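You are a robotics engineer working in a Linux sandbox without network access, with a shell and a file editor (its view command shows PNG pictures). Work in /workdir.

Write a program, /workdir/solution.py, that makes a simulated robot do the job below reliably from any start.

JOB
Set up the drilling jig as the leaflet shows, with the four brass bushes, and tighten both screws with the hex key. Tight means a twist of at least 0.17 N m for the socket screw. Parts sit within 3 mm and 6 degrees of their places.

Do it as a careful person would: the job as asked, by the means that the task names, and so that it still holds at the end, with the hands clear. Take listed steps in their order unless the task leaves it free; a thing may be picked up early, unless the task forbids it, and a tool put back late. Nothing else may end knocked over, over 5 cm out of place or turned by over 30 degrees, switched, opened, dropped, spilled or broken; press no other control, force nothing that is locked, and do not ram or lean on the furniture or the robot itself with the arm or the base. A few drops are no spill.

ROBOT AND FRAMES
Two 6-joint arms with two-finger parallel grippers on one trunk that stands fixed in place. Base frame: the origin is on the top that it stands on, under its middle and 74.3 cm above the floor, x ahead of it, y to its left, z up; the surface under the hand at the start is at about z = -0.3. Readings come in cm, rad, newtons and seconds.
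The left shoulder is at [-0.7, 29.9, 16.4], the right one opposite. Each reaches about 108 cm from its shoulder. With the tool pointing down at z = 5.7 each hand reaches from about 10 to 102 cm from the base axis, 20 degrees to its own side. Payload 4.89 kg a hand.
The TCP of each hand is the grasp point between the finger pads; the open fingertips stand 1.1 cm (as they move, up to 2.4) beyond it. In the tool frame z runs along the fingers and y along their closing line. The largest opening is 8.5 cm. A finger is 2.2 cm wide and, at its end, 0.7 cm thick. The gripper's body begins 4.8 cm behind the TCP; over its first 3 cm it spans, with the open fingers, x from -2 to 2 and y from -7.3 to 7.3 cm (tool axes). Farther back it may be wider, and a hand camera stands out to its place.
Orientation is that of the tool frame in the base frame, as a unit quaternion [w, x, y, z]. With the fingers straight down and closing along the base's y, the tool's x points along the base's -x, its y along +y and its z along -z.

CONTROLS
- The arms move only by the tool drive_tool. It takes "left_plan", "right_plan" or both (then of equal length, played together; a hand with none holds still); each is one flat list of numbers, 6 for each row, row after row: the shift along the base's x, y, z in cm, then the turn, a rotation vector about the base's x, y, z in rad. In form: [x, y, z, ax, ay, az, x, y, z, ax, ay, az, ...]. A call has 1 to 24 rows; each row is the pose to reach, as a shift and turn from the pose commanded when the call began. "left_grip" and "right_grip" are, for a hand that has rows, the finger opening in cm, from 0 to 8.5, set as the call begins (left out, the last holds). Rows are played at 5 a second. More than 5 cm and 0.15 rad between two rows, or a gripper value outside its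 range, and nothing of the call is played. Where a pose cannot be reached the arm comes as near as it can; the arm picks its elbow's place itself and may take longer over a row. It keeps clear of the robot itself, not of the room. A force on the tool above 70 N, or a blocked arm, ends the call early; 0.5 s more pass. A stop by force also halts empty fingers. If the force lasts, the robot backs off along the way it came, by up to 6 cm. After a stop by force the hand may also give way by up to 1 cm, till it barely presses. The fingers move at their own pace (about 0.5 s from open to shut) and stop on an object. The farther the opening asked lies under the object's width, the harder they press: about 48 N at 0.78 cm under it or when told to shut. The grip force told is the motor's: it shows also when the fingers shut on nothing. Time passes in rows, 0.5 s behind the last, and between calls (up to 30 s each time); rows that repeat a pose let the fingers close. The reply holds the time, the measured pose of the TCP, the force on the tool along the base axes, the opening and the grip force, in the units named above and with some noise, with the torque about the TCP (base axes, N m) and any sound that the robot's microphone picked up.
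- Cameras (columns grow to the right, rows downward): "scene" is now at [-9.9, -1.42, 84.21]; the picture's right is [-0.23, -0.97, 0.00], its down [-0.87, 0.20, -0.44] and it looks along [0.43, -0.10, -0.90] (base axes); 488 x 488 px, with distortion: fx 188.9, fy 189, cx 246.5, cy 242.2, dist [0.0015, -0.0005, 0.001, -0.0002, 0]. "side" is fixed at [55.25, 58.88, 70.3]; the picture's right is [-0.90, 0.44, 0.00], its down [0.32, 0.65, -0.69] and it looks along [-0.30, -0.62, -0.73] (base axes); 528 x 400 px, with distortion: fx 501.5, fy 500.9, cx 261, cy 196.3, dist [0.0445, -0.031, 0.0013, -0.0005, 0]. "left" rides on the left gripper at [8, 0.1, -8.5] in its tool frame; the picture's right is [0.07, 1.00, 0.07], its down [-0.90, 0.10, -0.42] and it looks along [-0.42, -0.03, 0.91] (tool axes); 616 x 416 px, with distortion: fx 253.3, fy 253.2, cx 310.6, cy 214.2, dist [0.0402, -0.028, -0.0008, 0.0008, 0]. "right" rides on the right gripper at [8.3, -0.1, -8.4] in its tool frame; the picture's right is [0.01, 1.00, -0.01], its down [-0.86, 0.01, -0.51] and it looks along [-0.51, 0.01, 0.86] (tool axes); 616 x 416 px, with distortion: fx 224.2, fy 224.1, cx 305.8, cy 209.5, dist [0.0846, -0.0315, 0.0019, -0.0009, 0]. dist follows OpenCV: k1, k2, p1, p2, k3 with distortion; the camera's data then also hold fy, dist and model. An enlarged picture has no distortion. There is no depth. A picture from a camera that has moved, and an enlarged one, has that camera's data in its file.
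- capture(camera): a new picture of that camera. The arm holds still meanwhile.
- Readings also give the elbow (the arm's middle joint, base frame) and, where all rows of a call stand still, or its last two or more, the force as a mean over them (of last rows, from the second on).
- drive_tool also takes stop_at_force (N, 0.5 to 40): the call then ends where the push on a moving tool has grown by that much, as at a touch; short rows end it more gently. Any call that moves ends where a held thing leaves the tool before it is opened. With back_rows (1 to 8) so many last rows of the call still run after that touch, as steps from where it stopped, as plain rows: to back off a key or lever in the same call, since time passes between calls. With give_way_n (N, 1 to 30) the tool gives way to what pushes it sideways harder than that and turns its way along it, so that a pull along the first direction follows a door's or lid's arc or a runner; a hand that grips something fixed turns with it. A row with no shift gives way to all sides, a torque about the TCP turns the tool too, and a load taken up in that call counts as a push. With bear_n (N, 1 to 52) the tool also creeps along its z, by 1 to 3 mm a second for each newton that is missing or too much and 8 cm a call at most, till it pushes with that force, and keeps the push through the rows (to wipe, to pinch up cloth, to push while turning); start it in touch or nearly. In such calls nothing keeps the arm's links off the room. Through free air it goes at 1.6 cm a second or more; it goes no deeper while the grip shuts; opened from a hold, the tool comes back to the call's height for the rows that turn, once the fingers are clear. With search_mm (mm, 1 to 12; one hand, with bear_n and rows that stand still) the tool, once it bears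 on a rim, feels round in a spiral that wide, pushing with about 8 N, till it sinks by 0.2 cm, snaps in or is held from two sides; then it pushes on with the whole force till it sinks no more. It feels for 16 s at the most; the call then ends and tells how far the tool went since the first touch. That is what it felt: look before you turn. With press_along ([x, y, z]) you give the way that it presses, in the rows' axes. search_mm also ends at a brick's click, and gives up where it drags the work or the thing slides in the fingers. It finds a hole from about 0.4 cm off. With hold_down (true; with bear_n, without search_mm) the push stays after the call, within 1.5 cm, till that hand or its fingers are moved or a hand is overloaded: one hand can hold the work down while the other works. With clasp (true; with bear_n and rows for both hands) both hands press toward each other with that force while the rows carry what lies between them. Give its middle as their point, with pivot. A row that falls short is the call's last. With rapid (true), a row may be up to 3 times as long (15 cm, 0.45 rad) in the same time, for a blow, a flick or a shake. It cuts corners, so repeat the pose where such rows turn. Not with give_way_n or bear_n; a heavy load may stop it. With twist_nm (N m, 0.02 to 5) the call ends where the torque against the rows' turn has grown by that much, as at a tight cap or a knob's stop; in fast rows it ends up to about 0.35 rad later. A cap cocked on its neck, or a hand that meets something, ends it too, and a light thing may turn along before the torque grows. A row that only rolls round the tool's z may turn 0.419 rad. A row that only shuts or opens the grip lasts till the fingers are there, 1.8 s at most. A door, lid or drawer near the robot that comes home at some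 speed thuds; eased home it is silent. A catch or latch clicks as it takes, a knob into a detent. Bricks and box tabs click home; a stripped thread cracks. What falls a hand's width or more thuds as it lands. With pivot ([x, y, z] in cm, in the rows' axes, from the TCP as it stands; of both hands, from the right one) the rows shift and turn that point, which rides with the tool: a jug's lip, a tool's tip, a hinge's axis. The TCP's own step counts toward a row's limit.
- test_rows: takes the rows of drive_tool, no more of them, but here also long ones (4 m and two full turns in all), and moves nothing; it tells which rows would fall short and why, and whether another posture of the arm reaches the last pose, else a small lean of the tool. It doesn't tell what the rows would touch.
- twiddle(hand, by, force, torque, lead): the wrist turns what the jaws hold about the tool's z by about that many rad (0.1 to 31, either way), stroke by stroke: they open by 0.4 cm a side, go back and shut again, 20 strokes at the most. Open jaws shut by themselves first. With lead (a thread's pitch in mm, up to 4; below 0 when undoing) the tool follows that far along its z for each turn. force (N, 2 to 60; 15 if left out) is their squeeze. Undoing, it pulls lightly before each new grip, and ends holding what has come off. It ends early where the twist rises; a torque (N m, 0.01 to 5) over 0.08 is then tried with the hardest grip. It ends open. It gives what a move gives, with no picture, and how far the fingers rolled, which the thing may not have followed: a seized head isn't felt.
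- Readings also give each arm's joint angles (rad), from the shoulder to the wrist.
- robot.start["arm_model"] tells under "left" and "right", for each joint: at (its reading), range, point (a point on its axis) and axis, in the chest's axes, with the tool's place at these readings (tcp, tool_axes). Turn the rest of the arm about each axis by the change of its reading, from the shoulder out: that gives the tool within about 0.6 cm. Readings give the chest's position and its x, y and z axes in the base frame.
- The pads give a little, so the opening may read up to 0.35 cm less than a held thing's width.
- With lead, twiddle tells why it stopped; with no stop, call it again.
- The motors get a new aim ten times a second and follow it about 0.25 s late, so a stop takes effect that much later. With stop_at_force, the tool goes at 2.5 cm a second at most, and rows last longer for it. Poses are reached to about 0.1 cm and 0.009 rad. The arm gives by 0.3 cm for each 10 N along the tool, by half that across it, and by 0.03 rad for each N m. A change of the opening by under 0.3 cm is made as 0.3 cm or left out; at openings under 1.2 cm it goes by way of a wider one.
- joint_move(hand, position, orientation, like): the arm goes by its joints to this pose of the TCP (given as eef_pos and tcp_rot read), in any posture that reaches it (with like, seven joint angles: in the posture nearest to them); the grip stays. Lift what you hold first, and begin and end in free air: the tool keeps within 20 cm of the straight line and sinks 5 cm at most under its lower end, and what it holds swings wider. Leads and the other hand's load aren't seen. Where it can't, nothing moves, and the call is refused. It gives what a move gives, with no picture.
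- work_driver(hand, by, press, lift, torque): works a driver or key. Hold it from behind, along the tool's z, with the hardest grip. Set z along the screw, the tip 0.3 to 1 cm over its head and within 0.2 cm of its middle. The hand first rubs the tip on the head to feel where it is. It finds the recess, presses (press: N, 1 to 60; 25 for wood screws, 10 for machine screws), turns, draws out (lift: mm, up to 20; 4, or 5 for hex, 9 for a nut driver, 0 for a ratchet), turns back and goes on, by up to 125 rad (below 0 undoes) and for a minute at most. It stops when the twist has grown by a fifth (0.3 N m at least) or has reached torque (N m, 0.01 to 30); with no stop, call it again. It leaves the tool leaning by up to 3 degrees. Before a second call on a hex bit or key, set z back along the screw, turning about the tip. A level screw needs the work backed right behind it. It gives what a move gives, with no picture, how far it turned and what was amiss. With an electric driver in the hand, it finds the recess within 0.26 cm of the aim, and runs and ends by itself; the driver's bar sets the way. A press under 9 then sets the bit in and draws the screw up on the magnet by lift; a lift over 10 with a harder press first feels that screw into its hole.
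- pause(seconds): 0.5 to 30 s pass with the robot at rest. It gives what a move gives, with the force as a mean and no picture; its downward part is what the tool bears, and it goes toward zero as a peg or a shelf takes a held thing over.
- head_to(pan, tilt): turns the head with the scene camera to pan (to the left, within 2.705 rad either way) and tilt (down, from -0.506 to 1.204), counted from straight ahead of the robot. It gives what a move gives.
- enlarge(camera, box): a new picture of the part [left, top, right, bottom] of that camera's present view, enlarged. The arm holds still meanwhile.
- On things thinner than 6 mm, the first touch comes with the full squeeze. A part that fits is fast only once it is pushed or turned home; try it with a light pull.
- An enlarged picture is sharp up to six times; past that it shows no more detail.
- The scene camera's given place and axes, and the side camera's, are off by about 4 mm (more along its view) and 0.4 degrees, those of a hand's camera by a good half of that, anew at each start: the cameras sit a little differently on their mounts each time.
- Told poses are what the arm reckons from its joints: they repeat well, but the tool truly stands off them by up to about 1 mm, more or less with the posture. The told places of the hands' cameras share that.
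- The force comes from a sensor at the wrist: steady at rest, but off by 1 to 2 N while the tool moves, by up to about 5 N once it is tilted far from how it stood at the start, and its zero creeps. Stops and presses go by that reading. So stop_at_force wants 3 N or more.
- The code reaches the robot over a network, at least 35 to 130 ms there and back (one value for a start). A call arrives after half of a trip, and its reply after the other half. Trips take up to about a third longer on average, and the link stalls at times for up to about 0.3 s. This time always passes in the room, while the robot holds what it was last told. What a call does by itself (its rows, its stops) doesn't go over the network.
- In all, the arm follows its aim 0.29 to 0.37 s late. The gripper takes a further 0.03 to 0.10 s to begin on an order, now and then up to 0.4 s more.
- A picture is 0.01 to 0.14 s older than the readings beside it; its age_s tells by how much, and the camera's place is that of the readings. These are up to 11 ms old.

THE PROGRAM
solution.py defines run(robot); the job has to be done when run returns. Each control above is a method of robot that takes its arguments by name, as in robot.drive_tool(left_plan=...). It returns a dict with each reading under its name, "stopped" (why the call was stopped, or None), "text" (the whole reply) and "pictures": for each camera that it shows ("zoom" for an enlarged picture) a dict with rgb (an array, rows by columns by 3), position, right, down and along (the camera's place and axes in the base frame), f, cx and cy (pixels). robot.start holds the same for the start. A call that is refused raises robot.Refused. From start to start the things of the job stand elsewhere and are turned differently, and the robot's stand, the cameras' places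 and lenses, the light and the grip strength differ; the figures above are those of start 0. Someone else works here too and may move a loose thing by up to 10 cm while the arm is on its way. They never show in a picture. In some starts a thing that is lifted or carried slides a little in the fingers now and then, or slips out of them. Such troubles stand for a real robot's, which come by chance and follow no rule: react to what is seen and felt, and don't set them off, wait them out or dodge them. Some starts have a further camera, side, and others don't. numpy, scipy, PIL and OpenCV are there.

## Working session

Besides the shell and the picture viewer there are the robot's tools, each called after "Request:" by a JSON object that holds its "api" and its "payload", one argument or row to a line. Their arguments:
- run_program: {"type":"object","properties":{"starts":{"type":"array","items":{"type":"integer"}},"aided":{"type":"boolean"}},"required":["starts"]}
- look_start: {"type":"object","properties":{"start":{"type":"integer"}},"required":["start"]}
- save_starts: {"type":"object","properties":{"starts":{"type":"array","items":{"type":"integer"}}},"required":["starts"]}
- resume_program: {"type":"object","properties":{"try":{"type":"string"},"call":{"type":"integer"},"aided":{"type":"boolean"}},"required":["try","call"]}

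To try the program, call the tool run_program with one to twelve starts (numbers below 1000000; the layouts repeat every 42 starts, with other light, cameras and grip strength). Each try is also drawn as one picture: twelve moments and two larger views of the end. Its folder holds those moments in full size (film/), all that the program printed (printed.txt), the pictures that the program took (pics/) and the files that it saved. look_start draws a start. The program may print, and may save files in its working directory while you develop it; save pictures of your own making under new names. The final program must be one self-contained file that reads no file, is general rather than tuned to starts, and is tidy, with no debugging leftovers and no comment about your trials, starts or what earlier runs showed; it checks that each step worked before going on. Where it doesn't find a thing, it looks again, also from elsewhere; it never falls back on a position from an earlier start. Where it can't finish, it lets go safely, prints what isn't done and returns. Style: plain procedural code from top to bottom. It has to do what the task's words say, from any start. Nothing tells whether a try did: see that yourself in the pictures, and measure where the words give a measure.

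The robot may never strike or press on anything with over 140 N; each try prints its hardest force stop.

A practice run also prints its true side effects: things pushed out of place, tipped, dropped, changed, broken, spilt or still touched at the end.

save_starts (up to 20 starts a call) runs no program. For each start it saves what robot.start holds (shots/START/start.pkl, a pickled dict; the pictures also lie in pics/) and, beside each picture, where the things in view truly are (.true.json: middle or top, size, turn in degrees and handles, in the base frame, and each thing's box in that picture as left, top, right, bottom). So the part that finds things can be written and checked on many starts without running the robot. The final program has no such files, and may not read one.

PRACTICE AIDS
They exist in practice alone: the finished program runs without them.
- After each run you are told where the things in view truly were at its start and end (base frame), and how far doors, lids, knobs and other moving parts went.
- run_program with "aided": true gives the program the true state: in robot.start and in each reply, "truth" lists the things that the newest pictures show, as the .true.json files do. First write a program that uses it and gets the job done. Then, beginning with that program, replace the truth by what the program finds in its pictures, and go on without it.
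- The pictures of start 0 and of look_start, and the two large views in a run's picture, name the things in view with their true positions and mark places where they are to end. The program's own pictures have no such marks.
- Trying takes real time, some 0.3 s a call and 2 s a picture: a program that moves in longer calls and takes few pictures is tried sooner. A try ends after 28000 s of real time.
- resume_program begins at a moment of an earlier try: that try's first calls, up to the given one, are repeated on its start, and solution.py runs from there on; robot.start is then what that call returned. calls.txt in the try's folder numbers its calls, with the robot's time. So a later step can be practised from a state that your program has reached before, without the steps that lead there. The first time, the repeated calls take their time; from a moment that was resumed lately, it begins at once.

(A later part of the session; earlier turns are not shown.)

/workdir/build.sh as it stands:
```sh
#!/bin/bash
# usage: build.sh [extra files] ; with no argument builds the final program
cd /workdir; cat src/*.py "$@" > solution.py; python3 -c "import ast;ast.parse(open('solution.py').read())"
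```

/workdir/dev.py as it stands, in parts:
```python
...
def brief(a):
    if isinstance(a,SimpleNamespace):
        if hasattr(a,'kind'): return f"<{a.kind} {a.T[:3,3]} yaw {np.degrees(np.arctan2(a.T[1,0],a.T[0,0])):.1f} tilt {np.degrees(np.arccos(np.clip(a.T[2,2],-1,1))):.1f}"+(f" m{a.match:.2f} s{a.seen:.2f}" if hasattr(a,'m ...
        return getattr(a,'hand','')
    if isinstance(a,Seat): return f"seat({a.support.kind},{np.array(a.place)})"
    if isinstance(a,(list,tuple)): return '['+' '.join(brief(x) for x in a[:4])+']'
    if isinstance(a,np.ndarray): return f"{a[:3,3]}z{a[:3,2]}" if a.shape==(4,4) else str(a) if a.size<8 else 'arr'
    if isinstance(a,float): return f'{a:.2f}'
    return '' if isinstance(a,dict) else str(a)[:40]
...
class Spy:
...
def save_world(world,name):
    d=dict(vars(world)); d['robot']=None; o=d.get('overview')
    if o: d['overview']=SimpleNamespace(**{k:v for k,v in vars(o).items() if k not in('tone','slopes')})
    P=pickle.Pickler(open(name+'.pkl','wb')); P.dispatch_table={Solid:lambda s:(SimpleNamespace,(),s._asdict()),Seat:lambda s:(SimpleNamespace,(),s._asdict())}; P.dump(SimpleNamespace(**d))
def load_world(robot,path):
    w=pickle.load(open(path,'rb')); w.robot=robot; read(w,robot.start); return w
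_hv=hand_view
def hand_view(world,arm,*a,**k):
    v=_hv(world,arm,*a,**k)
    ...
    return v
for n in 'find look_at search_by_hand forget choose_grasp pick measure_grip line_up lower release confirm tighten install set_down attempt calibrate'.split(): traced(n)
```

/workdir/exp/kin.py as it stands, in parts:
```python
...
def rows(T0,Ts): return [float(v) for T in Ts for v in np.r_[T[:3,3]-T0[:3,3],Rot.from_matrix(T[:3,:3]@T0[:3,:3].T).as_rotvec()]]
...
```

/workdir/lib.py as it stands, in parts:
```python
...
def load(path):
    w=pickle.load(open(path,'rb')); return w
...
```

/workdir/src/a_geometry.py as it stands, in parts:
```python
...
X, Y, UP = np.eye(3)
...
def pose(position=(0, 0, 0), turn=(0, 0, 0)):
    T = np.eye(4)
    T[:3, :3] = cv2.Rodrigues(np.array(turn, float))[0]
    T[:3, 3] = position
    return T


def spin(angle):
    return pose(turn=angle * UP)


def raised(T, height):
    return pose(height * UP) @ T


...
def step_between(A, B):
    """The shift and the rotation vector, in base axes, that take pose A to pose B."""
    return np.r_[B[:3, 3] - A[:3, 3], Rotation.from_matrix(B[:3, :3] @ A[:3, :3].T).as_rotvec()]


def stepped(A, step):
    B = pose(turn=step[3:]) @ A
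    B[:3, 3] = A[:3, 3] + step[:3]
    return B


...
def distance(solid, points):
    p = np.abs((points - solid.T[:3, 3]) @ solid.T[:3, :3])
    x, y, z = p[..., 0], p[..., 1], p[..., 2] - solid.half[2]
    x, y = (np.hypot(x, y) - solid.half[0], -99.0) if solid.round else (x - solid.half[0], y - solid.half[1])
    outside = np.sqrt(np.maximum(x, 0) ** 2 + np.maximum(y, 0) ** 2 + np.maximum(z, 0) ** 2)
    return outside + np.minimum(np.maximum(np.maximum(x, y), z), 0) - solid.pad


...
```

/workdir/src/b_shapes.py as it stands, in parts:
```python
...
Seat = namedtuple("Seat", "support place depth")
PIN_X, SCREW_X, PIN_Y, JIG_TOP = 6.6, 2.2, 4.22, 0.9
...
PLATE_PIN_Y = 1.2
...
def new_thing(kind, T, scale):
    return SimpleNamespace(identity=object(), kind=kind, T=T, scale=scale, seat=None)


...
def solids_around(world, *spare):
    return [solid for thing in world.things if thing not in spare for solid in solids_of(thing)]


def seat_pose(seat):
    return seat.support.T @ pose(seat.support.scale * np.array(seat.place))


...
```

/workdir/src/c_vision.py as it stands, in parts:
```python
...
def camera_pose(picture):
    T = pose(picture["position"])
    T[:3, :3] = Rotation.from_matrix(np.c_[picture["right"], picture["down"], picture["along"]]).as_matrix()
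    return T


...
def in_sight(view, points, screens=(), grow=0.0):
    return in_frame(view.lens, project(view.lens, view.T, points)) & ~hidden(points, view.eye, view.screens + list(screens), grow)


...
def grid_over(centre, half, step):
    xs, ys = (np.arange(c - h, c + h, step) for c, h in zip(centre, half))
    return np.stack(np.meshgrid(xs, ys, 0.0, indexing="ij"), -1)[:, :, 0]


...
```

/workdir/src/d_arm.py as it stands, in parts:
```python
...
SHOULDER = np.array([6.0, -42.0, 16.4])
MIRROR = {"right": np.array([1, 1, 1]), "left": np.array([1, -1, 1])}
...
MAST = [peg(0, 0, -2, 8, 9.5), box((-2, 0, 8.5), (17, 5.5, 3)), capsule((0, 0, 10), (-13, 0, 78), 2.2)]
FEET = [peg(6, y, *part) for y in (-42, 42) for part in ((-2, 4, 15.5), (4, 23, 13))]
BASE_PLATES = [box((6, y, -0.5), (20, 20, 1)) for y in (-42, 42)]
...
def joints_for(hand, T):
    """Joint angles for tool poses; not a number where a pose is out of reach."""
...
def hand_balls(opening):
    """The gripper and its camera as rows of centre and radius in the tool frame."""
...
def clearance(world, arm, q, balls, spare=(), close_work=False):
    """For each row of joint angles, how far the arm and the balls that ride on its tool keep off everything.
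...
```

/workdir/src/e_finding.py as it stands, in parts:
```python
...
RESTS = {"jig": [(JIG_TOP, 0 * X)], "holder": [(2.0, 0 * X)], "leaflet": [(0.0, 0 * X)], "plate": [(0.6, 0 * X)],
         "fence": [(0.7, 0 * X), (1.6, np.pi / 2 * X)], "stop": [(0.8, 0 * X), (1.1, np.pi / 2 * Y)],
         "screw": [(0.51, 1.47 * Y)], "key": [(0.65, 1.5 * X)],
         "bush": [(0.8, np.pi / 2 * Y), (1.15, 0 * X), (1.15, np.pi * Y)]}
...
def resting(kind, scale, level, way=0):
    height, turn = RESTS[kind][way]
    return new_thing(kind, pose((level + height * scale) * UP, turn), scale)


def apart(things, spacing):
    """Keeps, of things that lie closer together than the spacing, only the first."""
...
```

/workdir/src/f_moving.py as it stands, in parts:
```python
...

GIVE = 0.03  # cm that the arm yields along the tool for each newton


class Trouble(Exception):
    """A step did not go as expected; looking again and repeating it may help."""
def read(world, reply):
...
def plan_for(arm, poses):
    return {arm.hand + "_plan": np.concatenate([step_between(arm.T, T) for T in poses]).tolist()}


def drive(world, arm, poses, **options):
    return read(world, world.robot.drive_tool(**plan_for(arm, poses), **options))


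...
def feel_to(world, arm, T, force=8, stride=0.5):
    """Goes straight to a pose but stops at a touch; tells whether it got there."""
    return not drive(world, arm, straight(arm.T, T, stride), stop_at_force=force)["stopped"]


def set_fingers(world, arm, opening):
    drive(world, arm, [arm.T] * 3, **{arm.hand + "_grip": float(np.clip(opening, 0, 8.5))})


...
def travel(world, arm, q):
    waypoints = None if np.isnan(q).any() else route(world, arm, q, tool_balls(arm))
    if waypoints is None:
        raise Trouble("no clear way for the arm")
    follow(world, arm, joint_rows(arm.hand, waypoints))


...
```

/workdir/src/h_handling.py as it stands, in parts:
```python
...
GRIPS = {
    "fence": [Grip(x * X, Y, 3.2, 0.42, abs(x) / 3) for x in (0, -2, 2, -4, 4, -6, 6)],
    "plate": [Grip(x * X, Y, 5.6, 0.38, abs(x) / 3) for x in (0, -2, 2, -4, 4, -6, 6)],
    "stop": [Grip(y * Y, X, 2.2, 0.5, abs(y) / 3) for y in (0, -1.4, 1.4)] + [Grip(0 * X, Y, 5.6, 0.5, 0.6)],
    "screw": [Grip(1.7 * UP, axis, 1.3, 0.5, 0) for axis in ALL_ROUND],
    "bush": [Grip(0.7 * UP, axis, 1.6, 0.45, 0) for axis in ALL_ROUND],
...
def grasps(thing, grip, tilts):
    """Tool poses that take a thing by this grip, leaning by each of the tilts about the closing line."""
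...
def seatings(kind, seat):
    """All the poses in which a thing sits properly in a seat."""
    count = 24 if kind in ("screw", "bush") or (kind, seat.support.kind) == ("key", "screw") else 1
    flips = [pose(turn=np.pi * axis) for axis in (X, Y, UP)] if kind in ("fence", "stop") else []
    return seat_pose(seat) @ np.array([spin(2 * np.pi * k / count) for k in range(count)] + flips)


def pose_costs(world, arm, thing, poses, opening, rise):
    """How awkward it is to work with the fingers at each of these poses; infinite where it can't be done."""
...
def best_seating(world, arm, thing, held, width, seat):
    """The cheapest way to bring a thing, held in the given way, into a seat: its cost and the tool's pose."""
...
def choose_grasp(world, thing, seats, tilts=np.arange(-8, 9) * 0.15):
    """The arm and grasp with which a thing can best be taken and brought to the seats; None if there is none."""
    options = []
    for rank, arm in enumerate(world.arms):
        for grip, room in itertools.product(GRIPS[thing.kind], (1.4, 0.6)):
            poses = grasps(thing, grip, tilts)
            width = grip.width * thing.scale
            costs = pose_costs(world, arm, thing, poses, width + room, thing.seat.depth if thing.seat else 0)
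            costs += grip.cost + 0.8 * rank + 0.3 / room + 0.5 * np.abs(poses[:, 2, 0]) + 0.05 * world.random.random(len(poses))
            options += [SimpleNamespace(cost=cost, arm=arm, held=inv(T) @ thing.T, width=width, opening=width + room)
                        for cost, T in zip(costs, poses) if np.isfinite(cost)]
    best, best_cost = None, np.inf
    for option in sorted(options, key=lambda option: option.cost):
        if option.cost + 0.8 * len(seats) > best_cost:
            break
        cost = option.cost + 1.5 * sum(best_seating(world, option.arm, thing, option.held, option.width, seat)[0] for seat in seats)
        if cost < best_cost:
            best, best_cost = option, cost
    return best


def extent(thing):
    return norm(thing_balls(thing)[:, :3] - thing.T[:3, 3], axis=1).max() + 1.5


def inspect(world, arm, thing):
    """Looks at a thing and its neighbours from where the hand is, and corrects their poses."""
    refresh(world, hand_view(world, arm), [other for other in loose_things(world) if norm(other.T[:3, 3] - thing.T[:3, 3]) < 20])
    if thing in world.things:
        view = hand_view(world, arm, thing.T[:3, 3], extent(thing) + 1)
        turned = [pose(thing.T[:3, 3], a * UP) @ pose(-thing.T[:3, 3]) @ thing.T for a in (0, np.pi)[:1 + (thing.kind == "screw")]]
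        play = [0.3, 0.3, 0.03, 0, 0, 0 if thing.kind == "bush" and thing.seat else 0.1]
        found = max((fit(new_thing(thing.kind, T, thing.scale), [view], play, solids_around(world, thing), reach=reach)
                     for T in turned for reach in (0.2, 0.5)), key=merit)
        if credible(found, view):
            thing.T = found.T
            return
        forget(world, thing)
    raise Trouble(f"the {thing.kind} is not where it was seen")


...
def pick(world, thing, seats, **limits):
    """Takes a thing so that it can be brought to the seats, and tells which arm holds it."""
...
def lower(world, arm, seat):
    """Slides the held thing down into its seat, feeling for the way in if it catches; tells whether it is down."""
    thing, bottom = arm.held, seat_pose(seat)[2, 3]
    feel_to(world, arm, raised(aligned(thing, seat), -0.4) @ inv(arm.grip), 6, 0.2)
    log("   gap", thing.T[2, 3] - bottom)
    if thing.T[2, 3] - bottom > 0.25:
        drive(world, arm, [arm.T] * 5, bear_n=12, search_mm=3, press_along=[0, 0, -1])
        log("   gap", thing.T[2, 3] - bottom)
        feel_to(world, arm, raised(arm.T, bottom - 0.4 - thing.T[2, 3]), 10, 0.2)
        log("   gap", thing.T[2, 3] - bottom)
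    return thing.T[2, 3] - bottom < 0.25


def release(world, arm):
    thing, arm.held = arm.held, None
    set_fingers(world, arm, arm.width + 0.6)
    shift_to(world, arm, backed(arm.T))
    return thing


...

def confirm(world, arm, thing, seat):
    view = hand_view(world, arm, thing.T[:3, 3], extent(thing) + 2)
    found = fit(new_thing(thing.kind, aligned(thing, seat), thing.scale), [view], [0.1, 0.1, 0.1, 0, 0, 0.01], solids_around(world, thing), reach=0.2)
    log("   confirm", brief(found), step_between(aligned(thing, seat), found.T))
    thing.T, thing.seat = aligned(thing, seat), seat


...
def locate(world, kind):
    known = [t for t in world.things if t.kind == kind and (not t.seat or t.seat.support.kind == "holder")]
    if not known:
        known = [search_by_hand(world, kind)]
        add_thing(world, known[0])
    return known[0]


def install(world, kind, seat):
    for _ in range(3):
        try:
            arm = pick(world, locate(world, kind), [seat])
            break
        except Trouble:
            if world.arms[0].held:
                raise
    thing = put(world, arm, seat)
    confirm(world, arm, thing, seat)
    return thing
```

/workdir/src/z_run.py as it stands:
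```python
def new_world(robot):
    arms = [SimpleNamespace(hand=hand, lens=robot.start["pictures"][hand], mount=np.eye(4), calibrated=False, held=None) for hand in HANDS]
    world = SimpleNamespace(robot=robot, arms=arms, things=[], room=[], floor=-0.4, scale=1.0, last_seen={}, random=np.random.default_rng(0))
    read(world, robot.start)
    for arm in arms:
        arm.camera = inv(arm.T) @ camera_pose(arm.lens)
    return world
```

View /workdir/start0/pics/000_side.png

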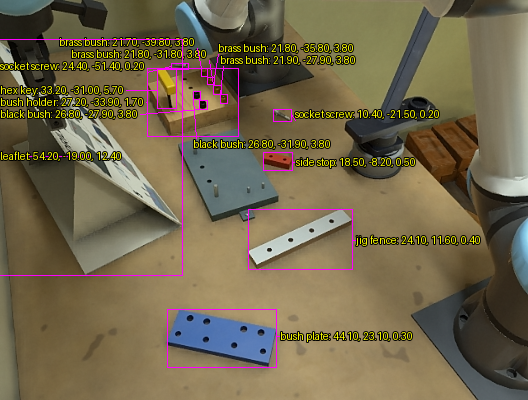

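```bash
cd /workdir && ls runs/015_start0 | head -50 && cat runs/015_start0/log.txt | cut -c1-260 | tail -70; ls pics | head -30; cat shots/0/pics/000_side.true.json | head -c 5000
```

```text
calls.txt
film
film.png
log.txt
pics
printed.txt
solution.py
v020.pkl
v023.pkl
v026.pkl
v029.pkl
v032.pkl
v035.pkl
v038.pkl
v042.pkl
v043.pkl
v049.pkl
v056.pkl
v059.pkl
v068.pkl
v074.pkl
v075.pkl
v081.pkl
v086.pkl
v089.pkl
v092.pkl
v099.pkl
v103.pkl
v104.pkl
v110.pkl
v115.pkl
v118.pkl
v121.pkl
v130.pkl
w130.pkl
[38]    stock <bush [ 26.77 -31.91   3.76] yaw -91.0 tilt 0.0 m0.73 s0.73> False
[38]    stock <bush [ 26.65 -35.98   3.76] yaw -91.0 tilt 0.0 m0.08 s0.90> True
[38]    stock <bush [ 26.59 -39.97   3.76] yaw -91.0 tilt 0.0 m0.09 s0.69> True
[38] choose_grasp  <fence [24.46 12.13  0.5 ] yaw 3.6 tilt 0.0 m0.80 s1.00> [seat(jig,[0.   4.22 1.6 ])] -> 
[42] find  fence  [24.46 12.13  0.5 ] [12 12] [<fence [24.46 12.13  0.5 ] yaw 3.6 tilt 0.0 m0.80 s1.00>] -> [<fence [24.23 11.5   0.51] yaw 3.4 tilt 0.0 m0.97 s1.00> <fence [28.57 11.77  0.5 ] yaw 3.4 tilt 0.0 m0.71 s0.86>]
[49] measure_grip  right -> <fence [24.31 11.46  4.64] yaw 3.3 tilt 0.1 m0.96 s0.68>
[49] pick  <fence [24.31 11.46  4.64] yaw 3.3 tilt 0.1 m0.80 s1.00> [seat(jig,[0.   4.22 1.6 ])] -> right
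[56] measure_grip  right  -> <fence [ 33.53 -10.01   6.85] yaw 86.5 tilt 0.2 m0.96 s0.68>
[56]    off [ 0.    0.   -4.54 -0.01 -0.19 -0.06] <jig [29.29 -9.74  0.7 ] yaw -93.6 tilt 0.0 m0.79 s0.30>
[59] measure_grip  right  -> <fence [ 33.52 -10.02   5.78] yaw 86.5 tilt 0.2 m0.96 s0.79>
[59]    off [-0.07  0.   -3.49  0.06 -0.15 -0.19] <jig [29.22 -9.74  0.68] yaw -93.7 tilt 0.0 m0.84 s0.52>
[61] line_up  right seat(jig,[0.   4.22 1.6 ]) -> None
[62]   * drive_tool {'stop_at_force': 6} t 90.1 stopped in row 5 (right hand): touch {} [33.48, -10.09, 7.03] F [-0.3, 0.5, -2.0] M [-0.07, -0.03, 0.0] 3.17
[62]    gap 2.943062757367211
[63]   * drive_tool {'bear_n': 12, 'search_mm': 3, 'press_along': [0, 0, -1]} t 112.2  {'left_mean force': [-6.12, -0.53, -1.63], 'right_mean force': [0.94, 1.21, 3.83], 'the right tool went since the first touch': [0.05, -0.01, -0.05]} [33.59, -10.11, 4.19] F
[63]    gap 0.10386178228529896
[64]   * drive_tool {'stop_at_force': 10} t 113.4 stopped in row 3 (right hand): touch {} [33.59, -10.11, 4.2] F [0.0, 1.1, -1.5] M [0.03, -0.1, -0.19] 3.17
[64]    gap 0.11353101901794105
[64] lower  right seat(jig,[0.   4.22 1.6 ]) -> True
[67] release  right -> <fence [ 33.59 -10.     2.4 ] yaw 87.0 tilt 0.3 m0.80 s1.00>
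[68]    confirm <fence [ 33.59 -10.06   2.39] yaw 86.8 tilt 0.0 m0.97 s0.90> [ 0.14 -0.05  0.1   0.    0.    0.01]
[68] confirm  right <fence [ 33.45 -10.01   2.29] yaw 86.3 tilt 0.0 m0.80 s1.00> seat(jig,[0.   4.22 1.6 ]) -> None
[68] install  fence seat(jig,[0.   4.22 1.6 ]) -> <fence [ 33.45 -10.01   2.29] yaw 86.3 tilt 0.0 m0.80 s1.00>
[68] choose_grasp  <stop [18.88 -7.86  0.59] yaw -134.7 tilt 0.0 m0.95 s1.00> [seat(jig,[-8.   -3.27  1.7 ])] -> 
[74] find  stop  [18.88 -7.86  0.59] [12 12] [<stop [18.88 -7.86  0.59] yaw -134.7 tilt 0.0 m0.95 s1.00>] -> [<stop [18.57 -8.27  0.59] yaw -136.1 tilt 0.0 m1.00 s1.00>]
[74] find  screw  [ 10.47 -21.43   0.3 ] [12 12] [<screw [ 10.47 -21.43   0.3 ] yaw -69.0 tilt 84.2 m0.56 s1.00>] -> [<screw [ 10.42 -21.74   0.3 ] yaw 104.7 tilt 84.2 m0.50 s1.00>]
[81] measure_grip  right -> <stop [18.43 -8.27  4.68] yaw -136.4 tilt 0.4 m0.98 s0.78>
[81] pick  <stop [18.43 -8.27  4.68] yaw -136.4 tilt 0.4 m0.95 s1.00> [seat(jig,[-8.   -3.27  1.7 ])] -> right
[86] measure_grip  right  -> <stop [26.45 -1.52  5.34] yaw 86.4 tilt 0.1 m0.91 s0.78>
[86]    off [ 0.08 -0.14 -2.96 -0.11  0.03 -0.01] <jig [29.3  -9.89  0.68] yaw -93.6 tilt 0.0 m0.98 s0.07>
[89] measure_grip  right  -> <stop [26.43 -1.61  4.15] yaw 86.3 tilt 0.1 m0.92 s0.78>
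[89]    off [ 0.11 -0.04 -1.76 -0.05 -0.02  0.05] <jig [29.32 -9.88  0.67] yaw -93.6 tilt 0.0 m1.00 s0.08>
[92] measure_grip  right  -> <stop [26.62 -1.66  4.22] yaw 86.3 tilt 0.5 m0.92 s0.78>
[92]    off [-0.07  0.   -1.84  0.47 -0.13  0.11] <jig [29.33 -9.89  0.67] yaw -93.6 tilt 0.0 m0.98 s0.07>
[94] line_up  right seat(jig,[-8.   -3.27  1.7 ]) -> None
[95]   * drive_tool {'stop_at_force': 6} t 150.9 stopped in row 11 (right hand): touch {} [26.85, -1.74, 4.42] F [-0.3, 0.5, 1.2] M [-0.04, -0.13, 0.03] 2.16
[95]    gap 0.03815341113588655
[95] lower  right seat(jig,[-8.   -3.27  1.7 ]) -> True
[98] release  right -> <stop [26.58 -1.66  2.42] yaw 86.4 tilt 0.0 m0.95 s1.00>
[99]    confirm <stop [26.57 -1.69  2.34] yaw 86.4 tilt 0.0 m0.99 s0.88> [ 0.02 -0.04 -0.05  0.    0.   -0.  ]
[99] confirm  right <stop [26.55 -1.65  2.38] yaw 86.4 tilt 0.0 m0.95 s1.00> seat(jig,[-8.   -3.27  1.7 ]) -> None
[99] install  stop seat(jig,[-8.   -3.27  1.7 ]) -> <stop [26.55 -1.65  2.38] yaw 86.4 tilt 0.0 m0.95 s1.00>
[99] choose_grasp  <plate [44.86 23.74  0.39] yaw -38.5 tilt 0.0 m0.97 s1.00> [seat(jig,[0.   3.02 2.9 ])] -> 
[103] find  plate  [44.86 23.74  0.39] [12 12] [<plate [44.86 23.74  0.39] yaw -38.5 tilt 0.0 m0.97 s1.00>] -> [<plate [44.3  22.91  0.42] yaw -39.0 tilt 0.0 m0.92 s1.00>]
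[110] measure_grip  right -> <plate [44.28 22.83  4.53] yaw -39.0 tilt 0.3 m0.86 s0.86>
[110] pick  <plate [44.28 22.83  4.53] yaw -39.0 tilt 0.3 m0.97 s1.00> [seat(jig,[0.   3.02 2.9 ])] -> right
[115] measure_grip  right  -> <plate [ 32.42 -10.04   6.71] yaw -93.7 tilt 0.3 m0.88 s0.85>
[115]    off [-0.13 -0.03 -3.12  0.16  0.25  0.16] <jig [29.26 -9.88  0.68] yaw -93.5 tilt 0.0 m0.93 s0.09>
[118] measure_grip  right  -> <plate [ 32.21 -10.07   5.56] yaw -93.7 tilt 0.2 m0.88 s0.85>
[118]    off [ 0.08  0.01 -1.97  0.16 -0.14  0.2 ] <jig [29.26 -9.88  0.68] yaw -93.5 tilt 0.0 m0.93 s0.09>
[121] measure_grip  right  -> <plate [ 32.29 -10.11   5.58] yaw -93.7 tilt 0.1 m0.86 s0.85>
[121]    off [-0.02  0.05 -1.98  0.12 -0.09  0.23] <jig [29.24 -9.88  0.68] yaw -93.4 tilt 0.0 m0.93 s0.09>
[123] line_up  right seat(jig,[0.   3.02 2.9 ]) -> None
[124]   * drive_tool {'stop_at_force': 6} t 182.8 stopped in row 6 (right hand): touch {} [32.39, -10.01, 6.56] F [0.0, 0.5, -3.8] M [-0.11, -0.11, -0.02] 5.57
[124]    gap 1.4324952448722565
[125]   * drive_tool {'bear_n': 12, 'search_mm': 3, 'press_along': [0, 0, -1]} t 201.2  {'left_mean force': [-6.13, -0.66, -1.71], 'right_mean force': [0.32, 0.36, 3.78], 'the right tool went since the first touch': [-0.01, -0.08, -0.04]} [32.37, -10.12, 5.17]
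[125]    gap 0.04228443328856901
[126]   * drive_tool {'stop_at_force': 10} t 202.5 stopped in row 3 (right hand): touch {} [32.4, -10.13, 5.15] F [-0.2, 0.4, -2.5] M [0.03, -0.1, 0.05] 5.57
[126]    gap 0.02210358464497153
[126] lower  right seat(jig,[0.   3.02 2.9 ]) -> True
[129] release  right -> <plate [ 32.34 -10.15   3.62] yaw -93.3 tilt 0.5 m0.97 s1.00>
[130]    confirm <plate [ 32.35 -10.14   3.61] yaw -93.5 tilt 0.0 m0.92 s0.95> [ 0.09 -0.07  0.01  0.    0.   -0.  ]
[130] confirm  right <plate [ 32.27 -10.06   3.6 ] yaw -93.4 tilt 0.0 m0.97 s1.00> seat(jig,[0.   3.02 2.9 ]) -> None
[130] install  plate seat(jig,[0.   3.02 2.9 ]) -> <plate [ 32.27 -10.06   3.6 ] yaw -93.4 tilt 0.0 m0.97 s1.00>
[130] choose_grasp  <screw [ 24.96 -51.64   0.3 ] yaw 142.1 tilt 84.2 m0.75 s1.00> [seat(plate,[-2.2  1.2  0.1])] -> None
[130] pick  <screw [ 24.96 -51.64   0.3 ] yaw 142.1 tilt 84.2 m0.75 s1.00> [seat(plate,[-2.2  1.2  0.1])] TROUBLE there is no way to grasp the screw
[130] choose_grasp  <screw [ 24.96 -51.64   0.3 ] yaw 142.1 tilt 84.2 m0.75 s1.00> [seat(plate,[-2.2  1.2  0.1])] -> None
[130] pick  <screw [ 24.96 -51.64   0.3 ] yaw 142.1 tilt 84.2 m0.75 s1.00> [seat(plate,[-2.2  1.2  0.1])] TROUBLE there is no way to grasp the screw
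[130] choose_grasp  <screw [ 24.96 -51.64   0.3 ] yaw 142.1 tilt 84.2 m0.75 s1.00> [seat(plate,[-2.2  1.2  0.1])] -> None
[130] pick  <screw [ 24.96 -51.64   0.3 ] yaw 142.1 tilt 84.2 m0.75 s1.00> [seat(plate,[-2.2  1.2  0.1])] TROUBLE there is no way to grasp the screw
a.png
sc0.png
sc1.png
sc2.png
sc3.png
top0.png
top1.png
{"time_s": 0.0, "things": [{"name": "jig fence", "centre": [24.1, 11.6, 0.4], "size": [19.8, 3.2, 1.4], "yaw": -176.0, "tilt": 0, "foot_top_z": [-0.3, 1.1], "box": [248, 209, 352, 269]}, {"name": "side stop", "centre": [18.5, -8.2, 0.5], "size": [2.2, 5.6, 1.6], "yaw": -136.0, "tilt": 0, "foot_top_z": [-0.3, 1.3], "box": [263, 152, 292, 170]}, {"name": "bush plate", "centre": [44.1, 23.1, 0.3], "size": [15.5, 5.6, 1.2], "yaw": -39.0, "tilt": 0, "foot_top_z": [-0.3, 0.9], "box": [167, 309, 276, 367]}, {"name": "brass bush", "centre": [21.9, -27.9, 3.8], "size": [1.6, 1.6, 2.3], "yaw": -165.0, "tilt": 0, "foot_top_z": [2.6, 4.9], "box": [220, 94, 227, 103]}, {"name": "brass bush", "centre": [21.8, -31.8, 3.8], "size": [1.6, 1.6, 2.3], "yaw": -159.0, "tilt": 0, "foot_top_z": [2.6, 4.9], "box": [213, 85, 221, 94]}, {"name": "brass bush", "centre": [21.8, -35.8, 3.8], "size": [1.6, 1.6, 2.3], "yaw": -128.0, "tilt": 0, "foot_top_z": [2.6, 4.9], "box": [207, 77, 214, 84]}, {"name": "brass bush", "centre": [21.7, -39.8, 3.8], "size": [1.6, 1.6, 2.3], "yaw": 151.0, "tilt": 0, "foot_top_z": [2.6, 4.9], "box": [201, 68, 207, 76]}, {"name": "socket screw", "centre": [24.4, -51.4, 0.2], "size": [1.3, 1.3, 4.2], "yaw": -113.0, "tilt": 84, "foot_top_z": [-0.8, 1.2], "box": [171, 63, 188, 69]}, {"name": "socket screw", "centre": [10.4, -21.5, 0.2], "size": [1.3, 1.3, 4.2], "yaw": -173.0, "tilt": 84, "foot_top_z": [-0.8, 1.2], "box": [273, 109, 291, 121]}, {"name": "leaflet",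 "centre": [54.2, -19.0, 12.4], "size": [40.1, 18.4, 25.3], "yaw": -81.0, "tilt": 0, "foot_top_z": [-0.3, 25.0], "box": [-5, 39, 182, 275]}, {"name": "hex key", "centre": [33.2, -31.0, 5.7], "size": [7.1, 2.0, 11.1], "yaw": -91.0, "tilt": 0, "foot_top_z": [0.1, 11.2], "box": [157, 69, 176, 108]}, {"name": "black bush", "centre": [26.8, -31.9, 3.8], "size": [1.6, 1.6, 2.3], "yaw": -91.0, "tilt": 0, "foot_top_z": [2.6, 4.9], "box": [193, 91, 200, 99]}, {"name": "bush holder", "centre": [27.2, -33.9, 1.7], "size": [15.9, 15.9, 4.0], "yaw": -91.0, "tilt": 0, "foot_top_z": [-0.3, 3.7], "box": [147, 68, 238, 136]}, {"name": "black bush", "centre": [26.8, -27.9, 3.8], "size": [1.6, 1.6, 2.3], "yaw": -91.0, "tilt": 0, "foot_top_z": [2.6, 4.9], "box": [199, 100, 207, 109]}]}
```

```bash
cd /workdir && ls runs | tr '\n' ' '; ls runs/00[1-4]_start0/pics | head -40; cat > t.py <<'EOF'
from lib import *
w=load('runs/015_start0/w130.pkl')
for t in w.things: print(brief(t), t.scale)
print([ (a.hand,a.calibrated) for a in w.arms])
plate=[t for t in w.things if t.kind=='plate'][0]
for th in [t for t in w.things if t.kind=='screw']:
  for arm in w.arms:
    print(brief(th),arm.hand)
    for g in GRIPS['screw']:
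        tilts=np.arange(-8,9)*.15
        P=grasps(th,g,tilts)
        if not len(P): continue
        q=joints_for(arm.hand,P)
        print(' ik',''.join('.' if np.isnan(a[0]) else 'o' for a in q))
        print(' cl',clearance(w,arm,q,hand_balls(2.0),[th],True))
        print(' co',pose_costs(w,arm,th,P,2.0,0))
        print(' se',np.array([best_seating(w,arm,th,inv(T)@th.T,1.3,Seat(plate,(-SCREW_X,PLATE_PIN_Y,0.1),2.6))[0] for T in P]))
EOF
python3 t.py
```

```text
002_start1 005_start6 006_start6 007_start2 008_start2 009_start0 009_start1 009_start2 009_start22 009_start27 009_start28 009_start3 009_start33 009_start35 009_start37 009_start4 009_start5 010_start0 011_start0 012_start2 013_start2 014_start0 014_start22 015_start0 016_start0 <leaflet [ 56.57 -18.53  -0.4 ] yaw -81.2 tilt 0.0 m0.98 s1.00> 1.0366008130909383
<leaflet [65.14 58.58 -0.39] yaw -94.9 tilt 0.0 m0.95 s1.00> 1.043512655604007
<jig [29.24 -9.88  0.68] yaw -93.4 tilt 0.0 m0.92 s1.00> 1.0053990389876675
<holder [ 27.2  -33.96   1.7 ] yaw -91.0 tilt 0.0 m0.78 s1.00> 1.0053990389876675
<key [ 33.28 -31.05   5.72] yaw -91.0 tilt 0.0> 1.0053990389876675
<plate [ 32.27 -10.06   3.6 ] yaw -93.4 tilt 0.0 m0.97 s1.00> 1.0053990389876675
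<fence [ 33.45 -10.01   2.29] yaw 86.3 tilt 0.0 m0.80 s1.00> 1.0053990389876675
<stop [26.55 -1.65  2.38] yaw 86.4 tilt 0.0 m0.95 s1.00> 1.0053990389876675
<screw [ 24.96 -51.64   0.3 ] yaw 142.1 tilt 84.2 m0.75 s1.00> 1.0053990389876675
<screw [ 10.42 -21.74   0.3 ] yaw 104.7 tilt 84.2 m0.56 s1.00> 1.0053990389876675
<bush [ 21.77 -27.83   3.76] yaw -91.0 tilt 0.0> 1.0053990389876675
<bush [ 21.7  -31.85   3.76] yaw -91.0 tilt 0.0> 1.0053990389876675
<bush [ 21.63 -35.87   3.76] yaw -91.0 tilt 0.0> 1.0053990389876675
<bush [ 21.56 -39.89   3.76] yaw -91.0 tilt 0.0> 1.0053990389876675
<bush [ 26.8  -27.92   3.76] yaw -91.0 tilt 0.0> 1.0053990389876675
<other bush [ 26.73 -31.94   3.76] yaw -91.0 tilt 0.0> 1.0053990389876675
[('right', True), ('left', False)]
<screw [ 24.96 -51.64   0.3 ] yaw 142.1 tilt 84.2 m0.75 s1.00> right
 ik ...oooo....................ooooooo
 cl [-9.   -9.   -9.    0.94  2.95  3.22  3.32 -9.   -9.   -9.   -9.   -9.   -9.   -9.   -9.   -9.   -9.   -9.   -9.   -9.   -9.   -9.   -9.   -9.   -9.   -9.   -9.   -2.67  3.22  3.01  2.64 -0.01 -2.39
 -4.45]
 co [ inf  inf  inf 4.99 1.34 1.25 1.2   inf  inf  inf  inf  inf  inf  inf  inf  inf  inf  inf  inf  inf  inf  inf  inf  inf  inf  inf  inf  inf 0.74 0.68 4.19  inf  inf  inf]
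 se [ inf  inf  inf  inf  inf  inf  inf  inf  inf  inf  inf  inf  inf  inf  inf 4.14 2.59 2.59 4.14  inf  inf  inf  inf  inf  inf  inf  inf  inf  inf  inf  inf  inf  inf  inf]
<screw [ 24.96 -51.64   0.3 ] yaw 142.1 tilt 84.2 m0.75 s1.00> left
 ik .........oooooooooooooooo.........
 cl [ -9.    -9.    -9.    -9.    -9.    -9.    -9.    -9.    -9.   -10.52 -12.63 -17.1  -23.   -29.11 -31.26 -29.21 -29.59 -29.59 -29.21 -31.26 -29.11 -23.   -17.1  -12.63 -10.52  -9.    -9.    -9.
  -9.    -9.    -9.    -9.    -9.    -9.  ]
 co [inf inf inf inf inf inf inf inf inf inf inf inf inf inf inf inf inf inf inf inf inf inf inf inf inf inf inf inf inf inf inf inf inf inf]
 se [ inf  inf  inf  inf  inf  inf  inf  inf  inf  inf  inf  inf  inf  inf  inf 4.14 2.59 2.59 4.14  inf  inf  inf  inf  inf  inf  inf  inf  inf  inf  inf  inf  inf  inf  inf]
<screw [ 10.42 -21.74   0.3 ] yaw 104.7 tilt 84.2 m0.56 s1.00> right
 ik .........oooooooooooooooo.........
 cl [ -9.    -9.    -9.    -9.    -9.    -9.    -9.    -9.    -9.    -0.78   3.32   3.22   1.01  -6.38 -10.84 -18.13 -23.56 -23.56 -18.13 -10.84  -6.38  -4.52  -2.93  -0.24  -0.78  -9.    -9.    -9.
  -9.    -9.    -9.    -9.    -9.    -9.  ]
 co [ inf  inf  inf  inf  inf  inf  inf  inf  inf  inf 0.76 0.64  inf  inf  inf  inf  inf  inf  inf  inf  inf  inf  inf  inf  inf  inf  inf  inf  inf  inf  inf  inf  inf  inf]
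 se [ inf  inf  inf  inf  inf  inf  inf  inf  inf  inf  inf  inf  inf  inf  inf 4.14 2.59 2.59 4.14  inf  inf  inf  inf  inf  inf  inf  inf  inf  inf  inf  inf  inf  inf  inf]
<screw [ 10.42 -21.74   0.3 ] yaw 104.7 tilt 84.2 m0.56 s1.00> left
 ik .................oooooooooooooooo.
 cl [ -9.    -9.    -9.    -9.    -9.    -9.    -9.    -9.    -9.    -9.    -9.    -9.    -9.    -9.    -9.    -9.    -9.   -23.56 -19.28 -16.61 -13.18 -12.66 -10.72  -5.55   2.18   3.2    3.31   3.32
  -4.09  -9.94 -13.41 -13.65 -13.8   -9.  ]
 co [ inf  inf  inf  inf  inf  inf  inf  inf  inf  inf  inf  inf  inf  inf  inf  inf  inf  inf  inf  inf  inf  inf  inf  inf 0.2  0.04 0.06 0.14  inf  inf  inf  inf  inf  inf]
 se [ inf  inf  inf  inf  inf  inf  inf  inf  inf  inf  inf  inf  inf  inf  inf 4.14 2.59 2.59 4.14  inf  inf  inf  inf  inf  inf  inf  inf  inf  inf  inf  inf  inf  inf  inf]ls: cannot access 'runs/00[1-4]_start0/pics': No such file or directory
```

```bash
cd /workdir && python3 - <<'EOF'
import re
p='src/f_moving.py'; s=open(p).read()
s=s.replace('''GIVE = 0.03  # cm that the arm yields along the tool for each newton


''','')
s=s.replace('''np.concatenate([step_between(arm.T, T) for T in poses])''','''np.concatenate([step_between(arm.aim, T) for T in poses])''')
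s=s.replace('''    return read(world, world.robot.drive_tool(**plan_for(arm, poses), **options))
''','''    """Plays poses as rows. Rows count from the pose last commanded, so that is kept track of as the arm's aim."""
    reply = read(world, world.robot.drive_tool(**plan_for(arm, poses), **options))
    miss = step_between(poses[-1], arm.T)
    arrived = not reply["stopped"] and "bear_n" not in options and norm(miss) < 0.15
    arm.aim = stepped(poses[-1], miss / 4) if arrived else arm.T
    return reply
''')
s=s.replace("drive(world, arm, [arm.T] * 3, **","drive(world, arm, [arm.aim] * 3, **")
open(p,'w').write(s)
p='src/z_run.py'; s=open(p).read()
s=s.replace("arm.camera = inv(arm.T) @ camera_pose(arm.lens)","arm.aim, arm.camera = arm.T, inv(arm.T) @ camera_pose(arm.lens)")
open(p,'w').write(s)
p='src/h_handling.py'; s=open(p).read()
s=s.replace("[arm.T] * 5","[arm.aim] * 5")
open(p,'w').write(s)
p='dev.py'; s=open(p).read()
s=s.replace("read(w,robot.start); return w","read(w,robot.start)\n    for a in w.arms: a.aim=a.T\n    return w")
open(p,'w').write(s)
EOF
cat > exp/e9.py <<'EOF'
def run(robot):
    robot=Spy(robot); CALLS[0]=130; w=load_world(robot,'/workdir/runs/015_start0/w130.pkl')
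    plate=[t for t in w.things if t.kind=='plate'][0]
    for x in (-SCREW_X,SCREW_X):
        s=install(w,'screw',Seat(plate,(x,PLATE_PIN_Y,1.0),1.7)); s.T=raised(s.T,-.9)
        save_world(w,f'w{CALLS[0]}')
EOF
./build.sh dev.py exp/e9.py; grep -h "the commanded" runs/01*/calls.txt runs/01*/printed.txt | head -3 | cut -c1-400
```

```text
STOP stopped in row 6 (left hand): the force on the tool passed its limit at 73 N (the readings are from after the stop); the commanded pose is now the measured one
STOP stopped in row 9 (left hand): the force on the tool changed by as much as was asked; the commanded pose now lies on the row's line, as far along as the tool got
[47]   * drive_tool {'stop_at_force': 4} t 78.1 stopped in row 14 (left hand): the force on the tool changed by as much as was asked; the commanded pose now lies on the row's line, as far along as the tool got {"left joints allow a turn about the tool's z of": [2.269, -3.665], 'stopped in row 14 (left hand)': "the force on the tool changed by as much as was asked; the commanded pose now lies on th
```

Request:
{"api": "resume_program", "payload": {
  "try": "015_start0",
  "call": 130,
  "aided": true
}}

```text
start 0: the program crashed; ended at 206 s after 0 calls; force stops 0; side effects: none; picture: runs/017_start0/film.png
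truly, at the start (base frame, cm): jig fence middle [24.1, 11.6, 0.4], turned -176.0 degrees; side stop middle [18.5, -8.2, 0.5], turned -136.0 degrees; bush plate middle [44.1, 23.1, 0.3], turned -39.0 degrees; brass bush middle [21.9, -27.9, 3.8], turned -165.0 degrees; brass bush middle [21.8, -31.8, 3.8], turned -159.0 degrees; brass bush middle [21.8, -35.8, 3.8], turned -128.0 degrees; brass bush middle [21.7, -39.8, 3.8], turned 151.0 degrees; socket screw middle [24.4, -51.4, 0.2], turned -113.0 degrees; socket screw middle [10.4, -21.5, 0.2], turned -173.0 degrees; leaflet middle [54.2, -19.0, 12.4], turned -81.0 degrees; hex key middle [33.2, -31.0, 5.7], turned -91.0 degrees; black bush middle [26.8, -31.9, 3.8], turned -91.0 degrees; bush holder middle [27.2, -33.9, 1.7], turned -91.0 degrees; black bush middle [26.8, -27.9, 3.8], turned -91.0 degrees
truly, at the end (base frame, cm): jig fence middle [33.6, -10.0, 2.2], turned -93.0 degrees; side stop middle [26.6, -1.7, 2.3], turned 87.0 degrees; bush plate middle [32.4, -10.0, 3.5], turned -93.0 degrees; brass bush middle [21.9, -27.9, 3.8], turned -165.0 degrees; socket screw middle [10.4, -21.5, 0.2], turned -173.0 degrees; hex key middle [33.2, -31.0, 5.7], turned -91.0 degrees; leaflet middle [54.2, -19.0, 12.4], turned -81.0 degrees; bush holder middle [27.2, -33.9, 1.7], turned -91.0 degrees
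Traceback (most recent call last):
  File "solution.py", line 1295, in run
    s=install(w,'screw',Seat(plate,(x,PLATE_PIN_Y,1.0),1.7)); s.T=raised(s.T,-.9)
  File "solution.py", line 1255, in g
    try: r=f(*a,**k)
           ~^^^^^^^^
  File "solution.py", line 1223, in install
    thing = put(world, arm, seat)
                       ^^^
UnboundLocalError: cannot access local variable 'arm' where it is not associated with a value
```

```bash
cd /workdir && cat > t.py <<'EOF'
from lib import *
w=load('runs/015_start0/w130.pkl')
plate=[t for t in w.things if t.kind=='plate'][0]
th=[t for t in w.things if t.kind=='screw'][0]
seat=Seat(plate,(-SCREW_X,PLATE_PIN_Y,1.0),1.7)
for arm in w.arms:
    for g in GRIPS['screw']:
        tilts=np.arange(-8,9)*.15
        P=grasps(th,g,tilts)
        if not len(P): continue
        for k,T in enumerate(P):
            held=inv(T)@th.T
            poses=seatings('screw',seat)@inv(held)
            if poses[0,2,2]>0.1: continue
            q=joints_for(arm.hand,poses)
            b=hand_balls(1.9)
            print(arm.hand,k,'pick %.2f place %.2f camup %.1f'%(np.arccos(-T[2,2]),np.arccos(-poses[0,2,2]),poses[0,2,0]),'n ik',np.isfinite(q[:,0]).sum(),'best cl %.2f'%clearance(w,arm,q,b,[th],True).max(), 'cost',best_seating(w,arm,th,held,1.3,seat)[0])
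EOF
python3 t.py
```

```text
right 7 pick 0.15 place 1.62 camup -1.0 n ik 3 best cl -9.00 cost inf
right 8 pick 0.00 place 1.47 camup -1.0 n ik 5 best cl -3.78 cost inf
right 9 pick 0.15 place 1.32 camup -1.0 n ik 8 best cl -1.82 cost inf
right 10 pick 0.30 place 1.17 camup -0.9 n ik 13 best cl 0.04 cost 5.411514421874929
right 11 pick 0.45 place 1.02 camup -0.9 n ik 16 best cl 1.97 cost 1.4867280878077318
right 12 pick 0.60 place 0.87 camup -0.8 n ik 19 best cl 2.79 cost 0.9827006106618644
right 13 pick 0.75 place 0.72 camup -0.7 n ik 19 best cl 3.24 cost 0.6612120220559293
right 14 pick 0.90 place 0.57 camup -0.5 n ik 22 best cl 3.63 cost 0.41213115741184075
right 15 pick 1.05 place 0.42 camup -0.4 n ik 22 best cl 3.93 cost 0.22622454660528518
right 16 pick 1.20 place 0.27 camup -0.3 n ik 22 best cl 4.07 cost 0.09946600562252954
right 17 pick 1.20 place 0.27 camup 0.3 n ik 23 best cl 4.07 cost 0.09938147677744741
right 18 pick 1.05 place 0.42 camup 0.4 n ik 23 best cl 3.99 cost 0.2250596266118621
right 19 pick 0.90 place 0.57 camup 0.5 n ik 23 best cl 3.80 cost 0.4074963814254164
right 20 pick 0.75 place 0.72 camup 0.7 n ik 20 best cl 3.24 cost 0.6610242837381642
right 21 pick 0.60 place 0.87 camup 0.8 n ik 20 best cl 2.79 cost 0.9827006106618644
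right 22 pick 0.45 place 1.02 camup 0.9 n ik 19 best cl 2.33 cost 1.3909154775871908
right 23 pick 0.30 place 1.17 camup 0.9 n ik 17 best cl 1.98 cost 1.8794886252194423
right 24 pick 0.15 place 1.32 camup 1.0 n ik 14 best cl 1.36 cost inf
right 25 pick 0.00 place 1.47 camup 1.0 n ik 15 best cl 0.39 cost inf
right 26 pick 0.15 place 1.62 camup 1.0 n ik 14 best cl -0.10 cost inf
left 7 pick 0.15 place 1.62 camup -1.0 n ik 0 best cl -9.00 cost inf
left 8 pick 0.00 place 1.47 camup -1.0 n ik 2 best cl -3.78 cost inf
left 9 pick 0.15 place 1.32 camup -1.0 n ik 12 best cl -1.82 cost inf
left 10 pick 0.30 place 1.17 camup -0.9 n ik 17 best cl 0.04 cost 5.433826486937326
left 11 pick 0.45 place 1.02 camup -0.9 n ik 21 best cl 1.97 cost 1.507444906973354
left 12 pick 0.60 place 0.87 camup -0.8 n ik 21 best cl 2.79 cost 0.982700610661865
left 13 pick 0.75 place 0.72 camup -0.7 n ik 21 best cl 3.24 cost 0.6612120220559297
left 14 pick 0.90 place 0.57 camup -0.5 n ik 23 best cl 3.63 cost 0.4121311574118407
left 15 pick 1.05 place 0.42 camup -0.4 n ik 23 best cl 3.93 cost 0.2262245466052852
left 16 pick 1.20 place 0.27 camup -0.3 n ik 23 best cl 4.07 cost 0.09946600562252947
left 17 pick 1.20 place 0.27 camup 0.3 n ik 23 best cl 4.07 cost 0.09938147677744731
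left 18 pick 1.05 place 0.42 camup 0.4 n ik 23 best cl 3.99 cost 0.22505962661186169
left 19 pick 0.90 place 0.57 camup 0.5 n ik 23 best cl 3.80 cost 0.40749638142541617
left 20 pick 0.75 place 0.72 camup 0.7 n ik 23 best cl 3.24 cost 0.6612120220559293
left 21 pick 0.60 place 0.87 camup 0.8 n ik 23 best cl 2.79 cost 0.9827006106618635
left 22 pick 0.45 place 1.02 camup 0.9 n ik 23 best cl 2.33 cost 1.3909154775871908
left 23 pick 0.30 place 1.17 camup 0.9 n ik 21 best cl 1.98 cost 2.0539769250479196
left 24 pick 0.15 place 1.32 camup 1.0 n ik 16 best cl 1.17 cost inf
left 25 pick 0.00 place 1.47 camup 1.0 n ik 12 best cl -0.82 cost inf
left 26 pick 0.15 place 1.62 camup 1.0 n ik 9 best cl -2.65 cost inf
```

```bash
cd /workdir && python3 - <<'EOF'
p='src/h_handling.py'; s=open(p).read()
s=s.replace('''        cost = option.cost + 1.5 * sum(best_seating(world, option.arm, thing, option.held, option.width, seat)[0] for seat in seats)
        if cost < best_cost:
            best, best_cost = option, cost
    return best
''','''        option.total = option.cost + 1.5 * sum(best_seating(world, option.arm, thing, option.held, option.width, seat)[0] for seat in seats)
        if option.total < best_cost:
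            best, best_cost = option, option.total
    return best
''').replace("option.cost + 0.8 * len(seats) > best_cost","option.cost + 0.4 * len(seats) > best_cost")
s=s.replace('''def inspect(world''','''def table_seats(world, thing, ways):
    """Free places on the table where a thing can be laid down in the given ways, the best first."""
    cells = grid_over((34, world.jig.T[1, 3]), (18, 40), 3).reshape(-1, 3) + world.floor * UP
    solids = solids_around(world, thing) + MAST + FEET + BASE_PLATES + world.room
    room = np.min([distance(solid, cells) for solid in solids], 0) - extent(thing)
    stretch = np.min([np.abs(norm(cells - SHOULDER * MIRROR[arm.hand], axis=1) - 55) + 10 * rank for rank, arm in enumerate(world.arms)], 0)
    order = np.argsort(stretch / 4 - np.minimum(room, 11))
    spots = [new_thing("table", pose(cell), 1) for cell in cells[order][(room > 0)[order] & in_sight(world.overview, cells[order], solids)]]
    return [Seat(new_thing("table", spot.T @ spin(yaw) @ resting(thing.kind, thing.scale, 0, way).T, 1), 0 * UP, 0)
            for spot in apart(spots, 10)[:4] for way in ways for yaw in np.arange(8) * np.pi / 4]


def halfway_seat(world, thing, seats, to_beat):
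    """A place on the table to which a thing can be brought, and from which it can be grasped well."""
    actual, best = (thing.T, thing.seat), None
    for spot in table_seats(world, thing, range(len(RESTS[thing.kind][:2]))):
        thing.T, thing.seat = seat_pose(spot), None
        onward = choose_grasp(world, thing, seats)
        thing.T, thing.seat = actual
        there = onward and onward.total < to_beat and choose_grasp(world, thing, [spot])
        if there and there.total + onward.total < to_beat:
            best, to_beat = spot, there.total + onward.total
            if to_beat < there.cost + 3:
                break
    return best


def inspect(world''')
s=s.replace('''def confirm(''','''def lay_down(world, arm, spot):
    cost, tool = best_seating(world, arm, arm.held, arm.grip, arm.width, spot)
    if np.isinf(cost):
        raise Trouble(f"the {arm.held.kind} can't be laid down as it is held")
    travel(world, arm, joints_for(arm.hand, raised(tool, 4))[0])
    feel_to(world, arm, raised(tool, -0.3), 5, 0.25)
    release(world, arm)


def fetch(world, thing, seats):
    """Picks a thing up; if it lies awkwardly, it is first laid down somewhere better."""
    plan = choose_grasp(world, thing, seats)
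    if not plan or plan.total > 5:
        spot = halfway_seat(world, thing, seats, plan.total - 1.5 if plan else np.inf)
        if spot:
            lay_down(world, pick(world, thing, [spot]), spot)
    return pick(world, thing, seats)


def confirm(''').replace("arm = pick(world, locate(world, kind), [seat])","arm = fetch(world, locate(world, kind), [seat])")
open(p,'w').write(s)
p='dev.py'; s=open(p).read()
s=s.replace("set_down attempt","lay_down halfway_seat attempt").replace("return getattr(a,'hand','')","return f'plan({a.arm.hand} {a.cost:.2f} {a.total:.2f} zin{a.held[2,:3]})' if hasattr(a,'total') else getattr(a,'hand','')")
s=s.replace('''return f"seat({a.support.kind},{np.array(a.place)})"''','''return f"seat({a.support.kind},{seat_pose(a)[:3,3]})"''')
open(p,'w').write(s)
EOF
cat > t.py <<'EOF'
from lib import *
w=load('runs/015_start0/w130.pkl')
plate=[t for t in w.things if t.kind=='plate'][0]
seat=Seat(plate,(-SCREW_X,PLATE_PIN_Y,1.0),1.7)
for th in [t for t in w.things if t.kind=='screw']:
    t=time.time(); print(brief(choose_grasp(w,th,[seat])),time.time()-t)
    s=halfway_seat(w,th,[seat],np.inf); print(brief(s),time.time()-t, brief(choose_grasp(w,th,[s])))
EOF
python3 t.py; ./build.sh dev.py exp/e9.py
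```

```text
None 0.16069436073303223
seat(table,[16.   13.12  0.3 ]) 2.2912819385528564 plan(right 1.19 1.61 zin[ 0.94 -0.    0.34])
plan(right 1.08 3.31 zin[ 0.85  0.   -0.52]) 0.19315695762634277
seat(table,[16.   13.12  0.3 ]) 0.9351766109466553 plan(right 1.09 1.52 zin[ 0.85  0.   -0.52])
```

Request:
{"api": "resume_program", "payload": {
  "try": "015_start0",
  "call": 130,
  "aided": true
}}

```text
start 0: the program ran to its end; ended at 428 s after 166 calls; force stops 0; side effects: none; picture: runs/018_start0/film.png
truly, at the start (base frame, cm): jig fence middle [24.1, 11.6, 0.4], turned -176.0 degrees; side stop middle [18.5, -8.2, 0.5], turned -136.0 degrees; bush plate middle [44.1, 23.1, 0.3], turned -39.0 degrees; brass bush middle [21.9, -27.9, 3.8], turned -165.0 degrees; brass bush middle [21.8, -31.8, 3.8], turned -159.0 degrees; brass bush middle [21.8, -35.8, 3.8], turned -128.0 degrees; brass bush middle [21.7, -39.8, 3.8], turned 151.0 degrees; socket screw middle [24.4, -51.4, 0.2], turned -113.0 degrees; socket screw middle [10.4, -21.5, 0.2], turned -173.0 degrees; leaflet middle [54.2, -19.0, 12.4], turned -81.0 degrees; hex key middle [33.2, -31.0, 5.7], turned -91.0 degrees; black bush middle [26.8, -31.9, 3.8], turned -91.0 degrees; bush holder middle [27.2, -33.9, 1.7], turned -91.0 degrees; black bush middle [26.8, -27.9, 3.8], turned -91.0 degrees
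truly, at the end (base frame, cm): jig fence middle [33.5, -10.0, 2.2], turned -93.0 degrees; side stop middle [26.6, -1.7, 2.3], turned 87.0 degrees; bush plate middle [32.4, -10.0, 3.5], turned -93.0 degrees; brass bush middle [21.9, -27.9, 3.8], turned -165.0 degrees; socket screw middle [33.7, -7.8, 3.2], turned -73.0 degrees; socket screw middle [33.4, -12.2, 3.2], turned -56.0 degrees; hex key middle [33.2, -31.0, 5.7], turned -91.0 degrees; leaflet middle [54.2, -19.0, 12.4], turned -81.0 degrees; bush holder middle [27.2, -33.9, 1.7], turned -91.0 degrees
```

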